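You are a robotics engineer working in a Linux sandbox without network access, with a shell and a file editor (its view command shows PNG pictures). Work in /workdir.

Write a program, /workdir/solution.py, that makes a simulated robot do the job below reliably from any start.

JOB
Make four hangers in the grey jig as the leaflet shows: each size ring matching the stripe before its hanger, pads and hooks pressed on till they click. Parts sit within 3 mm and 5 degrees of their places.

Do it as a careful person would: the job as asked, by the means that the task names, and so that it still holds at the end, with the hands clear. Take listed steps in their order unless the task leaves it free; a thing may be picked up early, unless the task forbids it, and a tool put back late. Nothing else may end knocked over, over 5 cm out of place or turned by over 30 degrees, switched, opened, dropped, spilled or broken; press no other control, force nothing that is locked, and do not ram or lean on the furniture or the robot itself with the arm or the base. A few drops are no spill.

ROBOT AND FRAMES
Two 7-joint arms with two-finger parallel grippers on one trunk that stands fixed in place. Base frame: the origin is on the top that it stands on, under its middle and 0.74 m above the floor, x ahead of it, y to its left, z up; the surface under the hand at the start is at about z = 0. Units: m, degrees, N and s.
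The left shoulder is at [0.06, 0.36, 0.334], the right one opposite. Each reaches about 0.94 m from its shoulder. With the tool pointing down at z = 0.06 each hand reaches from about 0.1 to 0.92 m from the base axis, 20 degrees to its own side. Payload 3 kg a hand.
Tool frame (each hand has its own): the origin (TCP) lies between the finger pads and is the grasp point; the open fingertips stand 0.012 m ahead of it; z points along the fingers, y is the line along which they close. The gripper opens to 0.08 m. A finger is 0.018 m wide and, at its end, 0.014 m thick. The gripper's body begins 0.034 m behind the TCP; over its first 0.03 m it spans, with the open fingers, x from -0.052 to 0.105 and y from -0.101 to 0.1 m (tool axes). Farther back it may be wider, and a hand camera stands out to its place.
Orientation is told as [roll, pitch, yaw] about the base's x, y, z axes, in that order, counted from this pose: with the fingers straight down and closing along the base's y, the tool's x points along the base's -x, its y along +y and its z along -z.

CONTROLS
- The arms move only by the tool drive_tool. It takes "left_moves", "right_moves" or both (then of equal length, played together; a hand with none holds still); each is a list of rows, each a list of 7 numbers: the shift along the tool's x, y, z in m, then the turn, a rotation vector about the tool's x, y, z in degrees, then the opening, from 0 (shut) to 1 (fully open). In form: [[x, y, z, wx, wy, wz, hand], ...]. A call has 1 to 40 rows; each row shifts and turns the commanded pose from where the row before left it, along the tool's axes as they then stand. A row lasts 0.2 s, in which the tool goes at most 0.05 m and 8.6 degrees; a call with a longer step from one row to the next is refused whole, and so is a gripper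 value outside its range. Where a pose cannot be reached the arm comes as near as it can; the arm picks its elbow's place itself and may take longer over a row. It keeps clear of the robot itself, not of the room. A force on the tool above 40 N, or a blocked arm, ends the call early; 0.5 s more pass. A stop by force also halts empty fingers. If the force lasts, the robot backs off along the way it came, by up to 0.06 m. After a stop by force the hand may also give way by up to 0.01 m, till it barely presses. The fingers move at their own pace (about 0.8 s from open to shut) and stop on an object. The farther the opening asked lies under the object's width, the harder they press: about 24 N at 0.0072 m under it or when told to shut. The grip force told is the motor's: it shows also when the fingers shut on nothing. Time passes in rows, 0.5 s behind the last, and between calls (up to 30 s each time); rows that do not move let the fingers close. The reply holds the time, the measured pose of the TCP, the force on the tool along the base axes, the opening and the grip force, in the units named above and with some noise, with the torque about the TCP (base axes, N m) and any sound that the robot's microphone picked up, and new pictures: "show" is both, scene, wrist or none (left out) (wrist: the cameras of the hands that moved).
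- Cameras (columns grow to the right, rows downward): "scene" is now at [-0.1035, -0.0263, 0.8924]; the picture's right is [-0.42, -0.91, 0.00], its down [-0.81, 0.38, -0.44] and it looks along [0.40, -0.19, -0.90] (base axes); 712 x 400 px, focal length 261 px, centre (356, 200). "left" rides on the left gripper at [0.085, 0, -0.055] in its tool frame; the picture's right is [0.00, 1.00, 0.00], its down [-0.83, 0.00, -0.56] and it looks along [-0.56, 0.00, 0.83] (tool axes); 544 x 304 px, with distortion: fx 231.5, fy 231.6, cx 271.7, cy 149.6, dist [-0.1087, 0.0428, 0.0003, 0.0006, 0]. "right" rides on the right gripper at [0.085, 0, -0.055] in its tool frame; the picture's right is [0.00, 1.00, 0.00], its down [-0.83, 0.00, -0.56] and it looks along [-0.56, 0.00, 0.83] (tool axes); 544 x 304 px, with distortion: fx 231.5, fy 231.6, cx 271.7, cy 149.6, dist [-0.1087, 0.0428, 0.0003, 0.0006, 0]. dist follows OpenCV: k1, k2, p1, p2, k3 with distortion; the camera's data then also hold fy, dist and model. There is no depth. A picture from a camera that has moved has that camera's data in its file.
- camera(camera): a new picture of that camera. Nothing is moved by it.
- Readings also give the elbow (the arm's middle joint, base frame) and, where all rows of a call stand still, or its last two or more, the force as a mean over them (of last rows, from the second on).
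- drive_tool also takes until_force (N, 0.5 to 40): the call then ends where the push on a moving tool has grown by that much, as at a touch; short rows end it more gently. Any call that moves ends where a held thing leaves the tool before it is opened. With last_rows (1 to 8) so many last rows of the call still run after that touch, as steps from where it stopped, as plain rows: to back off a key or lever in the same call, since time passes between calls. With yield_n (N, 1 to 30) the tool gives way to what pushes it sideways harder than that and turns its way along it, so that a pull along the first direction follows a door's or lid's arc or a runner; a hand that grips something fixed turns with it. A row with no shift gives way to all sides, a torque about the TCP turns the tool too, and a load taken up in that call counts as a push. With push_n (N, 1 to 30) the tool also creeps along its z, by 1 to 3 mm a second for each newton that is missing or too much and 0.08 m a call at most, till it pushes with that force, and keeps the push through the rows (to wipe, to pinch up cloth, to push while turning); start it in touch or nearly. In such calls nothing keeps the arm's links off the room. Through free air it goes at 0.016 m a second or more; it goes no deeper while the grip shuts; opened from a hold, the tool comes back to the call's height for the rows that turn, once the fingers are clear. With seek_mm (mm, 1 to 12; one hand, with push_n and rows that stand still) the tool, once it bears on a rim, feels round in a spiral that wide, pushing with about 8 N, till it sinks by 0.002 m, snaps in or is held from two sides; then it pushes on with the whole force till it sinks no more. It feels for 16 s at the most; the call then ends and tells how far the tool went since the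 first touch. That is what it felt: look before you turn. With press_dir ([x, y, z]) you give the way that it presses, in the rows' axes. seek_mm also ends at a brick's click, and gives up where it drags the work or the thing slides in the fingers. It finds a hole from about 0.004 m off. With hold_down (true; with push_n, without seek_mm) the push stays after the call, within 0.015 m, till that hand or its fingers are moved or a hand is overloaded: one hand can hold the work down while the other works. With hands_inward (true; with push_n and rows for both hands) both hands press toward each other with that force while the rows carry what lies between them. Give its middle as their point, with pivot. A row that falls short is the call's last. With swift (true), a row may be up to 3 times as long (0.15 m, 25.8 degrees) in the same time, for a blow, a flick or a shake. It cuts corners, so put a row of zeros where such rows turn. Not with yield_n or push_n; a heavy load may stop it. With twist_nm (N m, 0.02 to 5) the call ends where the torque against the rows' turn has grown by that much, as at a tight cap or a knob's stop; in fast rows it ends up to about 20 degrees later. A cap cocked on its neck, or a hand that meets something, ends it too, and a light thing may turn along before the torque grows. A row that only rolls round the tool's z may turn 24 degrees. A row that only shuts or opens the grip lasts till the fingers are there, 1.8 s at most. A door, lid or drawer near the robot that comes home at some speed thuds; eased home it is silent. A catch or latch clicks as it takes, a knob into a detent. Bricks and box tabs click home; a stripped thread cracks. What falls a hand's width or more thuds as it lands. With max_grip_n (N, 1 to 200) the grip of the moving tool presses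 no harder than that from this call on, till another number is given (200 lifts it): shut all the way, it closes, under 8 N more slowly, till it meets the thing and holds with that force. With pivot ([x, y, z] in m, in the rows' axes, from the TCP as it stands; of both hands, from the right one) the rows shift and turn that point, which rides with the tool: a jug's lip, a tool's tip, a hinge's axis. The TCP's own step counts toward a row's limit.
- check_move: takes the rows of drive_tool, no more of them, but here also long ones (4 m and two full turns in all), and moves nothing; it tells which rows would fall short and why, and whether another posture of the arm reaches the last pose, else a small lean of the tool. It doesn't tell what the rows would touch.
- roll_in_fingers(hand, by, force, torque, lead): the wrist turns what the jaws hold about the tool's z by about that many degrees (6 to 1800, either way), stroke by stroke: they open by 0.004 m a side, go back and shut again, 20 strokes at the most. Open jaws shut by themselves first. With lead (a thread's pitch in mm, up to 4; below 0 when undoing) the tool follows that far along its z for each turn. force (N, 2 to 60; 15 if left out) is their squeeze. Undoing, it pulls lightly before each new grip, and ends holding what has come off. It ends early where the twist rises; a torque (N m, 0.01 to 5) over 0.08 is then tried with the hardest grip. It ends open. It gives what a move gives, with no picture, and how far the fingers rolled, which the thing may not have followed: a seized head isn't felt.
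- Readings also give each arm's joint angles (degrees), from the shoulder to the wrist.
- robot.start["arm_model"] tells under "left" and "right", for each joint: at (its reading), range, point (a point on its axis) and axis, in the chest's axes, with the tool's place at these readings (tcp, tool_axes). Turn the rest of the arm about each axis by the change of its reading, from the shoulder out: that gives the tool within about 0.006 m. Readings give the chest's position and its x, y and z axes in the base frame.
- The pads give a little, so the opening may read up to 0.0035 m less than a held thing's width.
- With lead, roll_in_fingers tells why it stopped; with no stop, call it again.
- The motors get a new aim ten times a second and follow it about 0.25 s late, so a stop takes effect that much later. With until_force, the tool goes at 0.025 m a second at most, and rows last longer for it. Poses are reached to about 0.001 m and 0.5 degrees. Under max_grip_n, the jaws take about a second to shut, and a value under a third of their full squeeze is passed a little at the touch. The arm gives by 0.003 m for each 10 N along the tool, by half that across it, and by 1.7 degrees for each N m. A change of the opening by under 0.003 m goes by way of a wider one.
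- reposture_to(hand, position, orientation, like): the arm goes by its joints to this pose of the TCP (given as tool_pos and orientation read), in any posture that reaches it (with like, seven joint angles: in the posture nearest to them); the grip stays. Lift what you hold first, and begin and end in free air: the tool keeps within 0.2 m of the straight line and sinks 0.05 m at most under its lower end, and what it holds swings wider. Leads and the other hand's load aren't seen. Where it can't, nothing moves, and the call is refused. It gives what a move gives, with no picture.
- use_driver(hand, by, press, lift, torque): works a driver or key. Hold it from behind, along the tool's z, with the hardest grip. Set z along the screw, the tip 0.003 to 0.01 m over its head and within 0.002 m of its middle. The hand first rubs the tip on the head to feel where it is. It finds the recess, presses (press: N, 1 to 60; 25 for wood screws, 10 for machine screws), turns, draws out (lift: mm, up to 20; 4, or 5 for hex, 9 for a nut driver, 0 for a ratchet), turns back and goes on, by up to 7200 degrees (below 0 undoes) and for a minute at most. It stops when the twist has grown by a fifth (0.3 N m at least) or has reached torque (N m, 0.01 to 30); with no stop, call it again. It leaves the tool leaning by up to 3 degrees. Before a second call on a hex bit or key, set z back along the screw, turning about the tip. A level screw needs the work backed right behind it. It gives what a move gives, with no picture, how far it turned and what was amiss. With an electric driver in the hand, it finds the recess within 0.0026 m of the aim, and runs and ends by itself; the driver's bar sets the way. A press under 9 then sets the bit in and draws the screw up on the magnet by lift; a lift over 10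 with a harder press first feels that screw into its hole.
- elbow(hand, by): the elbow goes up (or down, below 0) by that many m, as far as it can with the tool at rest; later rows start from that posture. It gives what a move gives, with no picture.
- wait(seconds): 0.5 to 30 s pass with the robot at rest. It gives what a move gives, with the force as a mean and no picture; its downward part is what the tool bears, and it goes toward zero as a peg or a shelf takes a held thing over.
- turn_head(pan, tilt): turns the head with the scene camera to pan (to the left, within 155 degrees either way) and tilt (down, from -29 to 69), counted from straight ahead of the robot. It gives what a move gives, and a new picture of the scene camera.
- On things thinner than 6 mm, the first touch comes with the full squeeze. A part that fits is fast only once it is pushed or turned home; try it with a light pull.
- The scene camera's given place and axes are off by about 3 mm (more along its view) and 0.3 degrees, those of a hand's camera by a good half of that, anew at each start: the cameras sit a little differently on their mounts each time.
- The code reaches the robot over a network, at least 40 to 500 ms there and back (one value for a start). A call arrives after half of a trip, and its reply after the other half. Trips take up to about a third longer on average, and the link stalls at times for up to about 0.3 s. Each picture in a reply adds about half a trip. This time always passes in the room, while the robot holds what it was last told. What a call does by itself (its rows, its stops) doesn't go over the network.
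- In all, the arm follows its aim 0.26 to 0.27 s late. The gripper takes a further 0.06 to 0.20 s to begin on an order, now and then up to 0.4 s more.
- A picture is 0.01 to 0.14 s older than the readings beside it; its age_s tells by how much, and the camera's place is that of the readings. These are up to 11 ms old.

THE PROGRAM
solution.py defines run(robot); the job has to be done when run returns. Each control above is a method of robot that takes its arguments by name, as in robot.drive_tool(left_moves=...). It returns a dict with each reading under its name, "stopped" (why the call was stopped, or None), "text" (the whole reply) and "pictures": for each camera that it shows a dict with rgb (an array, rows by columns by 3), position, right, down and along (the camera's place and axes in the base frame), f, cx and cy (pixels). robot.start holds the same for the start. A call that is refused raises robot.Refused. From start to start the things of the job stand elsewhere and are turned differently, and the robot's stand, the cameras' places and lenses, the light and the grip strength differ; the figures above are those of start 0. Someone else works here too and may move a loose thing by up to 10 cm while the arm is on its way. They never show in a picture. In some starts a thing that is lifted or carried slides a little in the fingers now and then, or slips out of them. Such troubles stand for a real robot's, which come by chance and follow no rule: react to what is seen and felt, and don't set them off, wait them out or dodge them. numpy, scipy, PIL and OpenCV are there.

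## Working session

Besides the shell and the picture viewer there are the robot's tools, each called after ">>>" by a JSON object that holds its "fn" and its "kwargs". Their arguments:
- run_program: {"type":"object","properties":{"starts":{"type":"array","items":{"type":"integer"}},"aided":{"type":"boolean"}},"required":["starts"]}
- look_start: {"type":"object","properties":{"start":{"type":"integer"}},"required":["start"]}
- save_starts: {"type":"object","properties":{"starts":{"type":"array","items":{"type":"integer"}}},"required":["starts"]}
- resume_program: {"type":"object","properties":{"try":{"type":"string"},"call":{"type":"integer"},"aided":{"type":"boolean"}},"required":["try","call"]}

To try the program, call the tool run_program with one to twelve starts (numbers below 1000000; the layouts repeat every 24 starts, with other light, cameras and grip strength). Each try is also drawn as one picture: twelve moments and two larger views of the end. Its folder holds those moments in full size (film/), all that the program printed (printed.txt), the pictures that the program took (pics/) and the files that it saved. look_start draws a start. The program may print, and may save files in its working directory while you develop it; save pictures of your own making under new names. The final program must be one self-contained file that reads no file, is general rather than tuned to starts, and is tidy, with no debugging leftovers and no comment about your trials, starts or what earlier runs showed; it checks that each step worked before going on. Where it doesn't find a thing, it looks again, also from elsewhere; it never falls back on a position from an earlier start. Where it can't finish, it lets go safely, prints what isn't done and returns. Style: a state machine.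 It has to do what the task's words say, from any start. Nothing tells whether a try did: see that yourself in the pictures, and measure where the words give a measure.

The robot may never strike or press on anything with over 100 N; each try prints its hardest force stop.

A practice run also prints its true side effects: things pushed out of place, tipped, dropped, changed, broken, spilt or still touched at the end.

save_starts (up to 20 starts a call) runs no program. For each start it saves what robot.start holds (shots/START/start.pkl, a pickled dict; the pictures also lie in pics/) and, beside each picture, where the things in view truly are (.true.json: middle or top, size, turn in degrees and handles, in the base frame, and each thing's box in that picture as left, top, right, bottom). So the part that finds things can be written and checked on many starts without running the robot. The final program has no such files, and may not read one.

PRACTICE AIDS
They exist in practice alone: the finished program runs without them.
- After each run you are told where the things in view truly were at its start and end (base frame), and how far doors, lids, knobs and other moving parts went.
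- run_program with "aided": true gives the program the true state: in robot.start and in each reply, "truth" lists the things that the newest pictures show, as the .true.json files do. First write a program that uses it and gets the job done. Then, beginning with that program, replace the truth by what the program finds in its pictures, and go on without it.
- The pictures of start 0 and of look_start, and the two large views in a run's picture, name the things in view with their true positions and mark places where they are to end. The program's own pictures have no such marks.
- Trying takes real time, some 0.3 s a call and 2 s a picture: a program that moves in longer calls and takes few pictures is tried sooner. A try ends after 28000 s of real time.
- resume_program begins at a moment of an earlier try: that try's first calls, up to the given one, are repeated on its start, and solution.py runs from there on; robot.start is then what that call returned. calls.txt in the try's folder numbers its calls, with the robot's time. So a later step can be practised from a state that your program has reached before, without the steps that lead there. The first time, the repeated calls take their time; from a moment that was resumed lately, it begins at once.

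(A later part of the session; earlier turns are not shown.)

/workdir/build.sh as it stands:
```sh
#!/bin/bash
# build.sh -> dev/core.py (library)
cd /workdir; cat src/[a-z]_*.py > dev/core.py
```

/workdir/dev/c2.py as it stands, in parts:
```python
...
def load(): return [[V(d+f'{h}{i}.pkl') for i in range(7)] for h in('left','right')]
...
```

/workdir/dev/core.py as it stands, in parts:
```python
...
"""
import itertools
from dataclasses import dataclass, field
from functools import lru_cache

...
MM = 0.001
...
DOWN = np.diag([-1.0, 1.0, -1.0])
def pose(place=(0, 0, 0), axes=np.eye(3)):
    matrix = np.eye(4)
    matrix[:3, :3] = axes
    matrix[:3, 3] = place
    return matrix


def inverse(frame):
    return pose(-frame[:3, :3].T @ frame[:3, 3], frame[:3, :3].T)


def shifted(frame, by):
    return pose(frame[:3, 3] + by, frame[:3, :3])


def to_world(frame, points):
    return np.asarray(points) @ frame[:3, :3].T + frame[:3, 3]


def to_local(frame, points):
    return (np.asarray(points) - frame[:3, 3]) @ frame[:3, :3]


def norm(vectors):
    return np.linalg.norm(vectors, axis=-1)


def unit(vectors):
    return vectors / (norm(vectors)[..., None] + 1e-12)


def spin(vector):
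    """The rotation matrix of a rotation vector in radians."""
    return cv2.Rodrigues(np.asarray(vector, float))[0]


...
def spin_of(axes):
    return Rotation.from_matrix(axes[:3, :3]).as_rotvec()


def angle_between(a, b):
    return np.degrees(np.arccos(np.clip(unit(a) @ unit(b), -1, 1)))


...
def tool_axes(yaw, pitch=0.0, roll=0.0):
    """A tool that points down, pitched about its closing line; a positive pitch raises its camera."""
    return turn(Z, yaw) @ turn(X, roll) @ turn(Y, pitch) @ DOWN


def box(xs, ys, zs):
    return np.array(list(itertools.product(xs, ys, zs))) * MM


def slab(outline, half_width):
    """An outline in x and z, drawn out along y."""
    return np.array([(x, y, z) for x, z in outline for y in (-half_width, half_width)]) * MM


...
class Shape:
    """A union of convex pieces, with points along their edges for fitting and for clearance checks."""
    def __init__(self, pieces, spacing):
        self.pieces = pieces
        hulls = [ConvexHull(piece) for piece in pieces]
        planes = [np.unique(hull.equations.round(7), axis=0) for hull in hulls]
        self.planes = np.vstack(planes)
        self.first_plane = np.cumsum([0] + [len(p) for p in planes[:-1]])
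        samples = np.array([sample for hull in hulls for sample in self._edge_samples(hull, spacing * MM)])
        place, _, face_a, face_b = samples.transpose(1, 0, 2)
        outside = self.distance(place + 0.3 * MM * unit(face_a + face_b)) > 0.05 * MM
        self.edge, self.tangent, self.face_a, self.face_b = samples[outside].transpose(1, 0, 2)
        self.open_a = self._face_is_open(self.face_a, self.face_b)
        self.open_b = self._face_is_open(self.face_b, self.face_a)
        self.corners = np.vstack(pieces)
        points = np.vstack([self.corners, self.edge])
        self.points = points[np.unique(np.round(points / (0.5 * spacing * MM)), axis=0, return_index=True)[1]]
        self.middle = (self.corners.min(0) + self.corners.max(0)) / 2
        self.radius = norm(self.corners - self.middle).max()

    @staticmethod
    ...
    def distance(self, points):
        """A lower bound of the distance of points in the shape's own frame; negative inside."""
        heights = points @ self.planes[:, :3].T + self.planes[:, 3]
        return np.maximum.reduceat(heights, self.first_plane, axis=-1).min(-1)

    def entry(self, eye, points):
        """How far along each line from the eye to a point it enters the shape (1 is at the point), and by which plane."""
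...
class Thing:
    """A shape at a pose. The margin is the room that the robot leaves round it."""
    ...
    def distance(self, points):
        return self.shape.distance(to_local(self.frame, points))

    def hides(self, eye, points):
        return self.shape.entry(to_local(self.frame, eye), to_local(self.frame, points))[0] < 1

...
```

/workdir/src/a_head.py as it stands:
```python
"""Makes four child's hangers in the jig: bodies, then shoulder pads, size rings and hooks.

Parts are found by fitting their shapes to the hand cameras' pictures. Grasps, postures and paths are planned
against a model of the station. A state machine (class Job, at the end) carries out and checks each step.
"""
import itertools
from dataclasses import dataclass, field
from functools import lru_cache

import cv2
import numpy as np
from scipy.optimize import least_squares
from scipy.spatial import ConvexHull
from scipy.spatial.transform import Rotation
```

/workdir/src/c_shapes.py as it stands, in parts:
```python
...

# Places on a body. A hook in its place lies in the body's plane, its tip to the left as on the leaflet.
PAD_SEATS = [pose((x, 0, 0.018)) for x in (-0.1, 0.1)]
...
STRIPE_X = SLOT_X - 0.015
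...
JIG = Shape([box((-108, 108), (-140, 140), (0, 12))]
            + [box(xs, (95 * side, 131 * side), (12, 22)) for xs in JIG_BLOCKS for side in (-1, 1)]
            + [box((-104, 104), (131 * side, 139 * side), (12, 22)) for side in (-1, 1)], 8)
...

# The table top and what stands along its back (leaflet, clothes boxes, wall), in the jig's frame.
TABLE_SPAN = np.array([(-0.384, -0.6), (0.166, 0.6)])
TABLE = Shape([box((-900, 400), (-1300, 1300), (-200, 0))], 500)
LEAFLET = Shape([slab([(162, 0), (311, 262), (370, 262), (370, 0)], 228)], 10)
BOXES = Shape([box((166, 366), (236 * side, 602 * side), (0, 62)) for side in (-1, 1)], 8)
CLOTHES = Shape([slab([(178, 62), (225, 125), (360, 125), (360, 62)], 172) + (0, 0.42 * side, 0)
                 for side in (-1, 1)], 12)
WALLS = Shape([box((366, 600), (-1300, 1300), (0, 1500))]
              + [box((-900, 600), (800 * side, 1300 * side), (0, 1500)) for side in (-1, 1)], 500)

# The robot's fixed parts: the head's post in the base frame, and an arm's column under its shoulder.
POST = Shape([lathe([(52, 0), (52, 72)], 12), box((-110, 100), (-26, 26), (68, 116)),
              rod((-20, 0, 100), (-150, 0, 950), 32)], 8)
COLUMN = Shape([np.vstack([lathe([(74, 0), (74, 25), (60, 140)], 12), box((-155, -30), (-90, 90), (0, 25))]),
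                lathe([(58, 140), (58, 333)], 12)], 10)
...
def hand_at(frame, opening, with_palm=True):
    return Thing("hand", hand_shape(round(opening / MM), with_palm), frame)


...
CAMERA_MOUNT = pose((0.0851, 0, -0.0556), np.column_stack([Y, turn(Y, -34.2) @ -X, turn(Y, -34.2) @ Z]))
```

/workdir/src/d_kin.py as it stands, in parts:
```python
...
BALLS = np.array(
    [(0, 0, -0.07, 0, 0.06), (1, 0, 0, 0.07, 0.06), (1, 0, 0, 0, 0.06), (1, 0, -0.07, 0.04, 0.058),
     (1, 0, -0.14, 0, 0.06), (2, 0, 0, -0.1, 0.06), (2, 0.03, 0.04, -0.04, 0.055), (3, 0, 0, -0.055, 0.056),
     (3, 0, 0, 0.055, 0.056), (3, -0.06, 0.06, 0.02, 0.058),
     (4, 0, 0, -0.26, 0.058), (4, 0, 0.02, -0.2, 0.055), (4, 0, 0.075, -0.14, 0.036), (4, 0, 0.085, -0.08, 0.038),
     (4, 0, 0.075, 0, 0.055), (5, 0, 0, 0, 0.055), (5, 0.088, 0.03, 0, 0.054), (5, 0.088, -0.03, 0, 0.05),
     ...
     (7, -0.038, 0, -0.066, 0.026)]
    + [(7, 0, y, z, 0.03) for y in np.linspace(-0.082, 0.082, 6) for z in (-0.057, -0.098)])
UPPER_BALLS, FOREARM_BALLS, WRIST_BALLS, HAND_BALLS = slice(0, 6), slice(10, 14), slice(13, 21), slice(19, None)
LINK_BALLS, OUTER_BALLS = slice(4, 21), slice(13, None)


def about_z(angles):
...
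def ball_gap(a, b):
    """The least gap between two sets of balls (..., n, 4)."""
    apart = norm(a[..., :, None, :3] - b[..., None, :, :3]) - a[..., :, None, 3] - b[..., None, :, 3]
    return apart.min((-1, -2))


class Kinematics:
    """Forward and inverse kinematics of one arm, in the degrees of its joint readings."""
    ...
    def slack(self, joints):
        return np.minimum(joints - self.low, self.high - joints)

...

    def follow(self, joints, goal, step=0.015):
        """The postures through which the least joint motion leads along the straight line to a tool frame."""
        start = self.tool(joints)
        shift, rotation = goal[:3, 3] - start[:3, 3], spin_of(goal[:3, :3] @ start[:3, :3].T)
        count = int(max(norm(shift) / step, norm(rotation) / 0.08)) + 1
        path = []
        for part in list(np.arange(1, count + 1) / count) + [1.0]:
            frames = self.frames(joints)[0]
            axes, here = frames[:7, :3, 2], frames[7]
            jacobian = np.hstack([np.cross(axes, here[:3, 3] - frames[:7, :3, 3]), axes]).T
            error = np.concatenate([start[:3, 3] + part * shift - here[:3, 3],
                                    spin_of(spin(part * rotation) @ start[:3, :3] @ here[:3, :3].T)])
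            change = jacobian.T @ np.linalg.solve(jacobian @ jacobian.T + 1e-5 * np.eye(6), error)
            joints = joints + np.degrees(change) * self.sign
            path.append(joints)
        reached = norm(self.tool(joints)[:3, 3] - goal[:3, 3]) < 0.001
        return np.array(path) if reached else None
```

View /workdir/v/a.png

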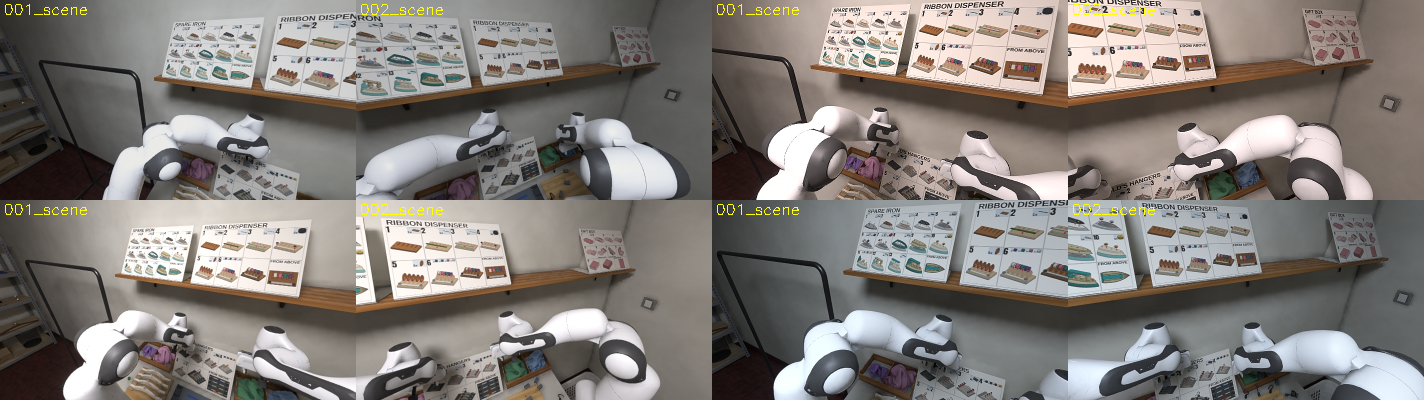

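```bash
cd /workdir && python - <<'E'
s=open('src/c_shapes.py').read()
a=s.index('WALLS = '); b=s.index("# The robot's fixed parts")
s=s[:a]+'''WALLS = Shape([box((360, 600), (-1300, 1300), (0, 1500)), box((-900, 600), (-1300, -1150), (0, 1500))], 500)
SHELF = Shape([slab([(140, 710), (370, 590), (370, 1300), (140, 1300)], 1300)], 500)
RAIL = Shape([box((80, 600), (750, 1300), (0, 1000))], 500)

'''+s[b:]
s=s.replace("# The table top and what stands along its back (leaflet, clothes boxes, wall), in the jig's frame.","# The table top and the room round it, in the jig's frame.")
s=s.replace("TABLE = Shape([box((-900, 400), (-1300, 1300), (-200, 0))], 500)","TABLE = Shape([box((-900, 400), (-1300, 1300), (-200, 0))], 500)")
open('src/c_shapes.py','w').write(s)
s=open('src/d_kin.py').read()
s=s.replace("""for z in (-0.057, -0.098)])
UPPER_BALLS, FOREARM_BALLS, WRIST_BALLS, HAND_BALLS = slice(0, 6), slice(10, 14), slice(13, 21), slice(19, None)
LINK_BALLS, OUTER_BALLS = slice(4, 21), slice(13, None)
""","""for z in (-0.057, -0.098)]
    + [(7, 0, y, -0.006, 0.022) for y in np.linspace(-0.045, 0.045, 5)])
UPPER_BALLS, FOREARM_BALLS, OUTER_BALLS, HAND_BALLS = slice(0, 6), slice(10, 14), slice(13, None), slice(19, None)
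LINK_BALLS, MOVING_BALLS = slice(4, 19), slice(4, None)
""")
open('src/d_kin.py','w').write(s)
E
cat > src/e_view.py <<'E'
# ---------------------------------------------------------------------------------------------------- pictures

@dataclass
class Lens:
    """What is learnt about one camera: how it really sits on its mount, and its colour cast."""
    offset: np.ndarray = field(default_factory=pose)
    cast: np.ndarray = field(default_factory=lambda: np.zeros(3, np.float32))


class View:
    """A picture with its camera's pose and with the robot's own parts that stand before it."""

    def __init__(self, picture, lens, blockers=()):
        axes = Rotation.from_matrix(np.column_stack([picture[k] for k in ("right", "down", "along")])).as_matrix()
        self.told = pose(picture["position"], axes)
        self.lens, self.blockers = lens, list(blockers)
        self.focus = np.array([picture["f"], picture.get("fy", picture["f"])])
        self.centre = np.array([picture["cx"], picture["cy"]])
        self.distortion = np.array(picture.get("dist", np.zeros(5)), float)
        self.rgb = np.asarray(picture["rgb"], np.float32)
        self.smooth = cv2.GaussianBlur(self.rgb, (0, 0), 0.7)
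        self.size = np.array(self.rgb.shape[1::-1])

    @property
    def frame(self):
        return self.told @ self.lens.offset

    @property
    def eye(self):
        return self.frame[:3, 3]

    def project(self, points):
        local = to_local(self.frame, points)
        flat = np.clip(local[..., :2] / np.maximum(local[..., 2:], 1e-3), -4, 4)
        k1, k2, p1, p2, k3 = self.distortion
        r2 = (flat ** 2).sum(-1, keepdims=True)
        flat = flat * (1 + r2 * (k1 + r2 * (k2 + r2 * k3)) + 2 * (flat @ (p2, p1))[..., None]) + r2 * (p2, p1)
        return flat * self.focus + self.centre

    def outline(self, things):
        """A mask of the pixels that the things cover."""
        mask = np.zeros(self.rgb.shape[:2], np.uint8)
        for thing in things:
            for piece in thing.shape.pieces:
                corners = to_world(thing.frame, piece)
                if to_local(self.frame, corners)[:, 2].max() > 0.02:
                    pixels = np.round(self.project(corners) * 16).astype(np.int32)
                    cv2.fillConvexPoly(mask, cv2.convexHull(pixels), 1, shift=4)
        return mask

    @cached_property
    def free(self):
        free = 1 - cv2.dilate(self.outline(self.blockers), np.ones((7, 7), np.uint8))
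        return np.pad(free[3:-3, 3:-3], 3)

    def shows(self, points, things=()):
        """Which points lie in the picture and are hidden neither by the robot nor by one of the things."""
        shown = sample(self.free, self.project(points)) > 0
        eye, middle = self.eye, points.mean(0)
        line, spread = np.linspace(eye, middle, 16), norm(points - middle).max() + norm(middle - eye) / 30
        for thing in things:
            if thing.distance(line).min() < spread:
                shown &= ~thing.hides(eye, points + 1.5 * MM * unit(eye - points))
        return shown

    def tones(self, rgb):
        """Logarithms of the colours, free of the camera's cast."""
        return np.log(rgb + 8) - self.lens.cast


def sample(image, pixels):
    flat = np.asarray(pixels, np.float32).reshape(-1, 2)
    width = min(len(flat), 1024) + 1
    rows = np.concatenate([flat, np.zeros((width - len(flat) % width, 2), np.float32)]).reshape(-1, width, 2)
    values = cv2.remap(image, rows, None, cv2.INTER_LINEAR).reshape((-1,) + image.shape[2:])
    return values[:len(flat)].reshape(np.shape(pixels)[:-1] + image.shape[2:])


E
sed -i 's/from functools import lru_cache/from functools import cached_property, lru_cache/; s/^import itertools/import heapq\nimport itertools/' src/a_head.py
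cat > src/f_world.py <<'E'
# ------------------------------------------------------------------------------------------ the model of the room

class World:
    """All that the robot has to keep clear of."""

    def __init__(self, shoulders):
        self.mounts = [Thing("post", POST, pose(), 0.003)]
        self.mounts += [Thing("column", COLUMN, pose((x, y, 0)), 0.01) for x, y, _ in shoulders]
        self.table = Thing("table", TABLE, pose(), 0.001)
        self.jig = None
        self.room, self.boards, self.parts = [], [], []

    def set_jig(self, frame):
        self.jig = Thing("jig", JIG, frame, 0.001)
        self.room = [Thing("leaflet", LEAFLET, frame, 0.008), Thing("boxes", BOXES, frame, 0.003),
                     Thing("clothes", CLOTHES, frame, 0.003)]
        self.room += [Thing("wall", shape, frame, 0.01) for shape in (WALLS, SHELF, RAIL)]

    @property
    def supports(self):
        return [self.table] + self.boards + ([self.jig] if self.jig else [])

    def things(self, *left_out):
        return [thing for thing in self.mounts + self.supports + self.room + self.parts if thing not in left_out]

    def near(self, point, reach, *left_out):
        return [thing for thing in self.things(*left_out) if thing.distance(point) < reach]

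    def screens(self, point, *left_out):
        """The things that may hide a place from a camera."""
        return [thing for thing in self.near(point, 0.16, *left_out)
                if thing.kind not in ("table", "wall", "clothes", "leaflet")]

    def gaps(self, balls, *left_out):
        """For each row of balls, the least gap to a thing."""
        flat = balls.reshape(-1, 4)
        gaps = np.full(len(flat), 0.05)
        for thing in self.things(*left_out):
            local = to_local(thing.frame, flat[:, :3])
            close = (abs(local - thing.shape.middle) - thing.shape.half).max(1) - flat[:, 3] < gaps
            if close.any():
                gaps[close] = np.minimum(gaps[close], thing.shape.distance(local[close]) - flat[close, 3])
        return gaps.reshape(balls.shape[:-1]).min(-1)

    def overhang(self, points):
        """How far points lie outside the free part of the table top; negative within it."""
        flat = to_local(self.jig.frame, points)[..., :2]
        return np.maximum(TABLE_SPAN[0] - flat, flat - TABLE_SPAN[1]).max(-1)

    def floor(self, point):
        """The height of the support under a point."""
        above, below = np.array([point[0], point[1], 0.1]), np.array([[point[0], point[1], 0.0]])
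        return 0.1 * (1 - min(thing.shape.entry(to_local(thing.frame, above), to_local(thing.frame, below))[0][0]
                              for thing in self.supports))


E
python - <<'E'
s=open('/workdir/src/b_geom.py').read()
s=s.replace("""        self.radius = norm(self.corners - self.middle).max()
""","""        self.half = self.corners.max(0) - self.middle
        self.radius = norm(self.corners - self.middle).max()
""")
s=s.rstrip('\n')+'\n\n\n'
open('/workdir/src/b_geom.py','w').write(s)
E
cat > src/m_arm.py <<'E'
# -------------------------------------------------------------------------------------------------------- arms

FULL_OPENING = 0.08
TRAVEL_GAP = 0.012
PARKED = np.array([-50.0, -38, 0, 155, 0, 63, -45])


class Trouble(Exception):
    """A step that did not go as planned."""


class Arm:
    """One arm with its gripper and camera: it plans its own postures and paths and carries them out."""

    def __init__(self, robot, side, kinematics, world):
        self.robot, self.side, self.kinematics, self.world = robot, side, kinematics, world
        self.lens = Lens()
        self.other = None
        self.held, self.hold = None, None
        self.opening = FULL_OPENING
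        self.read(robot.start)

    def read(self, reply):
        axes = Rotation.from_euler("xyz", reply[f"{self.side}_orientation"], degrees=True).as_matrix() @ DOWN
        self.tool = pose(reply[f"{self.side}_tool_pos"], axes)
        self.joints = np.array(reply[f"{self.side}_joint angles"], float)
        self.width = reply[f"{self.side}_width"]
        self.force = np.array(reply[f"{self.side}_wrist_force"], float)
        return reply

    def look(self):
        """Takes a picture. The camera's pose tells the tool's more exactly than the readings do."""
        view = View(self.robot.camera(camera=self.side)["pictures"][self.side], self.lens)
        self.tool = view.told @ inverse(CAMERA_MOUNT)
        view.blockers.append(hand_at(self.tool, self.width, with_palm=False))
        return view

    # Planning.

    def ball_table(self, part, hold):
        if part is None:
            return BALLS
        balls = PART_BALLS[part.kind]
        return np.vstack([BALLS, np.column_stack([np.full(len(balls), 7), to_world(hold, balls[:, :3]), balls[:, 3]])])

    def gaps(self, postures, which, part=None, hold=None, beside=None):
        """The room that each posture leaves, with a part in the hand and the other arm in a given posture."""
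        balls = self.kinematics.balls(postures, self.ball_table(part, hold))
        other = self.other.kinematics.balls(PARKED if beside is None else beside)
        return np.minimum.reduce([self.world.gaps(balls[:, which], part), ball_gap(balls, other) - 0.02,
                                  ball_gap(balls[:, UPPER_BALLS], balls[:, OUTER_BALLS]),
                                  ball_gap(balls[:, FOREARM_BALLS], balls[:, HAND_BALLS]) + TRAVEL_GAP])

    def strain(self, postures):
        """A cost that grows near the joints' limits, with a low elbow and with a twisted forearm."""
        limits = (12 / np.maximum(self.kinematics.slack(postures), 0.1)).sum(-1)
        return limits + ((postures[..., [1, 2, 4]] / (70, 90, 80)) ** 2).sum(-1)

    def way_out(self, frames, near, part=None, hold=None):
        """The cost of straight moves through the tool frames, and the posture at the last, which lies in free air."""
        postures = self.kinematics.postures(frames[0])
        costs = self.strain(postures) + abs(postures - near).max(1) / 120
        order = np.argsort(costs)[:60:2]
        if not len(order):
            return np.inf, None
        for index in order[self.gaps(postures[order], LINK_BALLS) > TRAVEL_GAP][:9:3]:
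            path = self.kinematics.follow(postures[index], frames[1:])
            if (path is not None and self.kinematics.slack(path).min() > 2
                    and self.gaps(path, LINK_BALLS).min() > TRAVEL_GAP
                    and self.gaps(path[-1], MOVING_BALLS, part, hold)[0] > TRAVEL_GAP + 0.002):
                return costs[index] + self.strain(path).max() - self.strain(path[0]), path[-1]
        return np.inf, None

    def is_free(self, start, goal, over_table):
        path = np.linspace(start, goal, int(abs(goal - start).max() / 2.5) + 2)
        places = self.kinematics.frames(path)[:, 7, :3, 3]
        if over_table:
            overhang = self.world.overhang(places)
            if overhang.max() > max(overhang[0], overhang[-1], -0.04) + 0.005:
                return False
        gaps = self.gaps(path, MOVING_BALLS, self.held, self.hold, self.other.joints)
        return (gaps >= np.minimum(TRAVEL_GAP, gaps[0] - 0.002 + 0.1 * norm(places - places[0]))).all()

    def waypoints(self, goal):
        """Postures above both ends of a journey, above its middle, and drawn in toward the shoulder."""
        ends = [self.joints, goal]
        tools = [self.kinematics.tool(end) for end in ends]
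        halfway = self.kinematics.tool(np.mean(ends, 0))
        middle = pose((tools[0][:3, 3] + tools[1][:3, 3]) / 2, halfway[:3, :3])
        starts = list(zip(ends, tools)) + [(np.mean(ends, 0), middle), (np.mean(ends, 0), halfway)]
        paths = [self.kinematics.follow(joints, [shifted(tool, by)]) for joints, tool in starts
                 for by in (0.05 * Z, 0.12 * Z, 0.05 * (Z - X), 0.12 * (Z - X), -0.1 * X)]
        found = [path[-1] for path in paths if path is not None]
        found += [np.r_[end[0] + end[2], PARKED[1:6], end[6]] for end in ends] + [PARKED]
        found = np.array([joints for joints in found if self.kinematics.slack(joints).min() > 2])
        return found[self.gaps(found, MOVING_BALLS, self.held, self.hold, self.other.joints) > TRAVEL_GAP]

    def route(self, goal, over_table):
        if self.is_free(self.joints, goal, over_table):
            return [goal]
        nodes = np.vstack([self.joints, goal, self.waypoints(goal)])
        effort = 50 + abs(nodes[:, None] - nodes).max(2) + 0.2 * abs(nodes[:, None] - nodes).sum(2)
        queue, reached = [(0, 0, [0])], set()
        while queue:
            _, spent, trail = heapq.heappop(queue)
            last = trail[-1]
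            if last in reached or len(trail) > 1 and not self.is_free(nodes[trail[-2]], nodes[last], over_table):
                continue
            if last == 1:
                return list(nodes[trail[1:]])
            reached.add(last)
            for node in set(range(len(nodes))) - reached:
                total = spent + effort[last, node]
                heapq.heappush(queue, (total + effort[node, 1] * (node != 1), total, trail + [node]))
        return None

    # Moving.

    def travel(self, goal):
        """Goes to a posture through free air. A held part stays above the table where that is possible."""
        if abs(goal - self.joints).max() < 0.3:
            return
        route = (self.held and self.route(goal, over_table=True)) or self.route(goal, over_table=False)
        if not route:
            raise Trouble(f"the {self.side} arm has no free path")
        for posture in route:
            self.swing(posture)

    def swing(self, goal, splits=2):
        """One move by the joints; a move that is too wide for one call is halved."""
        tools = self.kinematics.frames(np.linspace(self.joints, goal, 20))[:, 7]
        places = tools[:, :3, 3]
        wide = (norm(places - np.linspace(places[0], places[-1], 20)).max() > 0.18
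                or places[:, 2].min() < places[[0, -1], 2].min() - 0.04)
        if not (wide and splits):
            angles = Rotation.from_matrix(tools[-1, :3, :3] @ DOWN).as_euler("xyz", degrees=True)
            try:
                reply = self.read(self.robot.reposture_to(hand=self.side, position=places[-1].tolist(),
                                                          orientation=angles.tolist(), like=goal.tolist()))
            except self.robot.Refused as refusal:
                if not splits:
                    raise Trouble(f"a move of the {self.side} arm was refused: {refusal}") from refusal
            else:
                if reply["stopped"]:
                    raise Trouble(reply["stopped"])
                return
        self.swing((self.joints + goal) / 2, splits - 1)
        self.swing(goal, splits - 1)

    def park(self):
        if abs(self.joints - PARKED).max() > 5:
            self.travel(PARKED)

    def rows(self, frames, step):
        rows, here = [], self.tool
        for frame in frames:
            shift, rotation = frame[:3, 3] - here[:3, 3], spin_of(inverse(here) @ frame)
            count = int(max(norm(shift) / step, np.degrees(norm(rotation)) / 8)) + 1
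            for k in range(count):
                axes = here[:3, :3] @ spin(rotation * k / count)
                rows.append([*(shift @ axes / count), *(np.degrees(rotation) / count), self.opening / FULL_OPENING])
            here = frame
        return np.array(rows).tolist()

    def drive(self, rows, **options):
        try:
            return self.read(self.robot.drive_tool(**{f"{self.side}_moves": rows}, **options))
        except self.robot.Refused as refusal:
            raise Trouble(f"a move of the {self.side} hand was refused: {refusal}") from refusal

    def can_glide(self, frames):
        return "every row is in reach" in self.robot.check_move(**{f"{self.side}_moves": self.rows(frames, 0.03)})

    def glide(self, frames, step=0.03):
        """Straight moves through free air."""
        reply = self.drive(self.rows(frames, step))
        if reply["stopped"] or norm(self.tool[:3, 3] - frames[-1][:3, 3]) > 0.015:
            raise Trouble(reply["stopped"] or f"the {self.side} hand fell short")

    def feel(self, frames, force, step=0.005):
        """Slow straight moves that end at a touch."""
        return self.drive(self.rows(frames, step), until_force=force)

    def stay(self, count=1, **options):
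        return self.drive([[0, 0, 0, 0, 0, 0, self.opening / FULL_OPENING]] * count, **options)

    def set_fingers(self, opening):
        self.opening = min(opening, FULL_OPENING)
        return self.stay()

    def aim(self, target, distance, unlike=(), yaws=range(0, 360, 30), pitches=(0, 17, 34, 55), hidden_by=()):
        """The cost and posture of the best view of a target from another side than the given views."""
        best = (np.inf, None)
        options = []
        for yaw, pitch in itertools.product(yaws, pitches):
            tool = pose(target, tool_axes(yaw, pitch)) @ pose(-to_world(CAMERA_MOUNT, distance * Z))
            eye = (tool @ CAMERA_MOUNT)[:3, 3]
            apart = min([angle_between(eye - target, view.eye - target) for view in unlike], default=90)
            marks = target + 0.008 * np.vstack([X, -X, Y, -Y, Z])
            hidden = np.any([thing.hides(eye, marks) for thing in hidden_by], axis=0).mean()
            cost = max(0, 45 - apart) / 5 + 10 * hidden + max(0, 30 - angle_between(eye - target, Z)) / 30
            options.append((cost, norm(spin_of(inverse(self.tool) @ tool)), tool))
        for cost, turning, tool in sorted(options, key=lambda option: option[0] + option[1] / 3):
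            if cost + turning / 3 + 1.5 > best[0]:
                break
            effort, posture = self.way_out([tool], self.joints)
            best = min(best, (cost + effort, posture), key=lambda option: option[0])
        return best


E
python - <<'E'
s=open('/workdir/src/d_kin.py').read()
a=s.index('    def follow(')
s=s[:a]+'''    def follow(self, joints, goals):
        """The postures through which the least joint motion leads along straight lines through tool frames."""
        path = [joints]
        for goal in goals:
            start = self.tool(path[-1])
            shift, rotation = goal[:3, 3] - start[:3, 3], spin_of(goal[:3, :3] @ start[:3, :3].T)
            count = int(max(norm(shift) / 0.02, norm(rotation) / 0.1)) + 1
            for part in list(np.arange(1, count + 1) / count) + [1.0]:
                aim = pose(start[:3, 3] + part * shift, spin(part * rotation) @ start[:3, :3])
                path.append(self.step_toward(path[-1], aim))
            if norm(self.tool(path[-1])[:3, 3] - goal[:3, 3]) > 0.001:
                return None
        return np.array(path)

    def step_toward(self, joints, aim):
        frames = self.frames(joints)[0]
        axes, here = frames[:7, :3, 2], frames[7]
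        jacobian = np.hstack([np.cross(axes, here[:3, 3] - frames[:7, :3, 3]), axes]).T
        error = np.concatenate([aim[:3, 3] - here[:3, 3], spin_of(aim[:3, :3] @ here[:3, :3].T)])
        change = jacobian.T @ np.linalg.solve(jacobian @ jacobian.T + 1e-5 * np.eye(6), error)
        return joints + np.degrees(change) * self.sign


'''
open('/workdir/src/d_kin.py','w').write(s)
s=open('/workdir/src/c_shapes.py').read()
s=s.replace("# Places on a body.",'''PART_BALLS = {
    "body": np.array([(x, 0, 50 - 0.33 * abs(x), 24) for x in range(-120, 121, 24)] + [(0, 0, 74, 14)]) * MM,
    "pad": np.array([(-10, 0, 9, 17), (10, 0, 9, 17)]) * MM,
    "ring": np.array([(0, 0, 6, 13)]) * MM,
    "hook": np.array([(0, 0, 12, 15), (0, 0, 50, 22)]) * MM,
}

# Places on a body.''').replace("}\n\nPART_BALLS","}\nPART_BALLS")
open('/workdir/src/c_shapes.py','w').write(s)
E
./build.sh; cd dev; cat > t1.py <<'E'
from core import *
import pickle,glob
np.set_printoptions(precision=2,suppress=True,linewidth=160)
st=pickle.load(open('../shots/5/start.pkl','rb'))
K=Kinematics('left',st); print(K.tool(PARKED)); b=K.balls(PARKED)[0]; print((b[:,:3]+b[:,3:]).max(0),(b[:,:3]-b[:,3:]).min(0))
import json
for s in range(24):
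    st=pickle.load(open(f'../shots/{s}/start.pkl','rb')); v=View(st['pictures']['scene'],Lens())
    t=json.load(open(f'../shots/{s}/pics/000_scene.true.json')); t=t['things'] if isinstance(t,dict) else t
    y=round(np.mean([a['centre'][1] for a in t if 'body' in a['name']])-.305-.04,1)+.04
    c=v.tones(sample(v.rgb,v.project([(0.334+x,y,.013) for x in list(STRIPE_X)+[-.015]]+[(.25,y-.2,.008),(.2,y,0)])))
    print(s,y,' '.join(f'({a[0]-a[1]:5.2f},{a[2]-a[1]:5.2f})' for a in c))
ims=[]
for f in ['004_start0/pad0','004_start0/jig0','007_start5/padup0','007_start5/hookup','007_start5/ringup','005_start5/w20']:
    d=pickle.load(open(f'../runs/{f}.pkl','rb')); v=View(d,Lens()); T=v.told@inverse(CAMERA_MOUNT)
    h=min(('left','right'),key=lambda h:norm(d['read'][h+'_tool_pos']-T[:3,3]))
    m=v.outline([hand_at(T,d['read'][h+'_width'],False)]); im=d['rgb'][:,:,::-1].copy(); im[cv2.dilate(m,None)>m]=(0,255,0); ims.append(im)
cv2.imwrite('../v/a.png',np.vstack([np.hstack(ims[:3]),np.hstack(ims[3:])]))
E
python t1.py
```

```text
[[-1.   -0.09  0.    0.28]
 [-0.09  1.   -0.    0.62]
 [-0.   -0.   -1.    0.33]
 [ 0.    0.    0.    1.  ]]
[0.34 0.73 0.72] [-0.12  0.17  0.27]
0 -0.16 ( 0.11,-0.56) ( 0.62, 0.05) (-0.39,-0.19) (-0.28, 0.42) (-0.11, 0.12) ( 0.15,-0.28) (-0.01, 0.01)
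1 0.14 ( 0.22,-0.97) ( 1.05,-0.08) (-0.46,-0.45) (-0.33, 0.49) (-0.01, 0.07) ( 0.24,-0.34) ( 0.08,-0.05)
2 -0.16 ( 0.14,-0.50) ( 0.45, 0.07) (-0.28,-0.14) (-0.14, 0.33) (-0.07, 0.11) ( 0.21,-0.27) ( 0.04, 0.01)
3 -0.16 ( 0.13,-0.61) ( 0.65, 0.02) (-0.35,-0.23) (-0.24, 0.38) (-0.07, 0.07) ( 0.07,-0.08) ( 0.02,-0.04)
4 -0.16 ( 0.23,-0.92) ( 1.05,-0.06) (-0.42,-0.45) (-0.30, 0.47) (-0.02, 0.02) ( 0.26,-0.37) ( 0.08,-0.08)
5 0.04 ( 0.07,-0.47) ( 0.60, 0.09) (-0.37,-0.11) (-0.28, 0.45) (-0.13, 0.17) ( 0.13,-0.22) (-0.02, 0.06)
6 -0.060000000000000005 ( 0.14,-0.86) ( 1.02,-0.02) (-0.55,-0.40) (-0.44, 0.60) (-0.09, 0.12) ( 0.17,-0.28) ( 0.01, 0.03)
7 0.14 ( 0.15,-0.87) ( 0.99, 0.00) (-0.52,-0.39) (-0.38, 0.54) (-0.07, 0.13) ( 0.16,-0.30) ( 0.01, 0.00)
8 -0.060000000000000005 ( 0.08,-0.57) ( 0.60, 0.07) (-0.43,-0.18) (-0.26, 0.38) (-0.13, 0.14) ( 0.12,-0.27) (-0.48,-0.30)
9 0.04 ( 0.07,-0.51) ( 0.50, 0.13) (-0.45,-0.17) (-0.34, 0.52) (-0.13, 0.19) ( 0.10,-0.22) (-0.04, 0.07)
10 -0.060000000000000005 ( 0.22,-1.00) ( 1.09,-0.08) (-0.47,-0.46) (-0.35, 0.52) (-0.01, 0.07) ( 0.08,-0.02) ( 0.08,-0.04)
11 0.04 ( 0.15,-0.69) ( 0.79, 0.02) (-0.38,-0.27) (-0.27, 0.44) (-0.06, 0.11) ( 0.17,-0.31) ( 0.03,-0.02)
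12 0.04 ( 0.18,-1.00) ( 1.11,-0.07) (-0.55,-0.50) (-0.37, 0.51) (-0.05, 0.07) ( 0.01, 0.02) ( 0.04,-0.04)
13 0.14 ( 0.19,-0.81) ( 0.96,-0.02) (-0.40,-0.38) (-0.29, 0.47) (-0.01, 0.06) ( 0.23,-0.36) ( 0.07,-0.05)
14 0.04 ( 0.18,-1.10) ( 1.09,-0.09) (-0.56,-0.51) (-0.42, 0.54) (-0.06, 0.06) ( 0.18,-0.36) (-0.05,-0.11)
15 0.14 ( 0.15,-0.65) ( 0.76, 0.03) (-0.38,-0.28) (-0.27, 0.42) (-0.06, 0.08) ( 0.20,-0.34) ( 0.03,-0.03)
16 -0.060000000000000005 ( 0.14,-0.89) ( 0.89,-0.05) (-0.51,-0.38) (-0.36, 0.47) (-0.09, 0.08) ( 0.17,-0.33) ( 0.01,-0.03)
17 0.14 ( 0.14,-0.82) ( 0.94, 0.01) (-0.51,-0.37) (-0.36, 0.52) (-0.08, 0.11) ( 0.16,-0.32) ( 0.01,-0.00)
18 0.14 ( 0.11,-0.84) ( 0.78, 0.04) (-0.51,-0.29) (-0.36, 0.50) (-0.14, 0.14) ( 0.11,-0.25) (-0.04, 0.03)
19 -0.16 ( 0.08,-0.64) ( 0.71, 0.02) (-0.48,-0.30) (-0.37, 0.44) (-0.12, 0.10) ( 0.13,-0.31) (-0.05, 0.02)
20 0.14 ( 0.12,-0.73) ( 0.82, 0.02) (-0.50,-0.32) (-0.34, 0.51) (-0.11, 0.11) ( 0.13,-0.28) (-0.01, 0.01)
21 0.14 ( 0.15,-0.83) ( 0.94,-0.01) (-0.47,-0.35) (-0.36, 0.52) (-0.09, 0.09) ( 0.16,-0.31) ( 0.01,-0.01)
22 0.04 ( 0.18,-1.04) ( 1.00,-0.10) (-0.47,-0.48) (-0.33, 0.43) (-0.05, 0.02) ( 0.20,-0.39) ( 0.04,-0.09)
23 -0.060000000000000005 ( 0.08,-0.71) ( 0.79, 0.07) (-0.53,-0.28) (-0.42, 0.55) (-0.16, 0.16) ( 0.11,-0.25) (-0.05, 0.04)
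```

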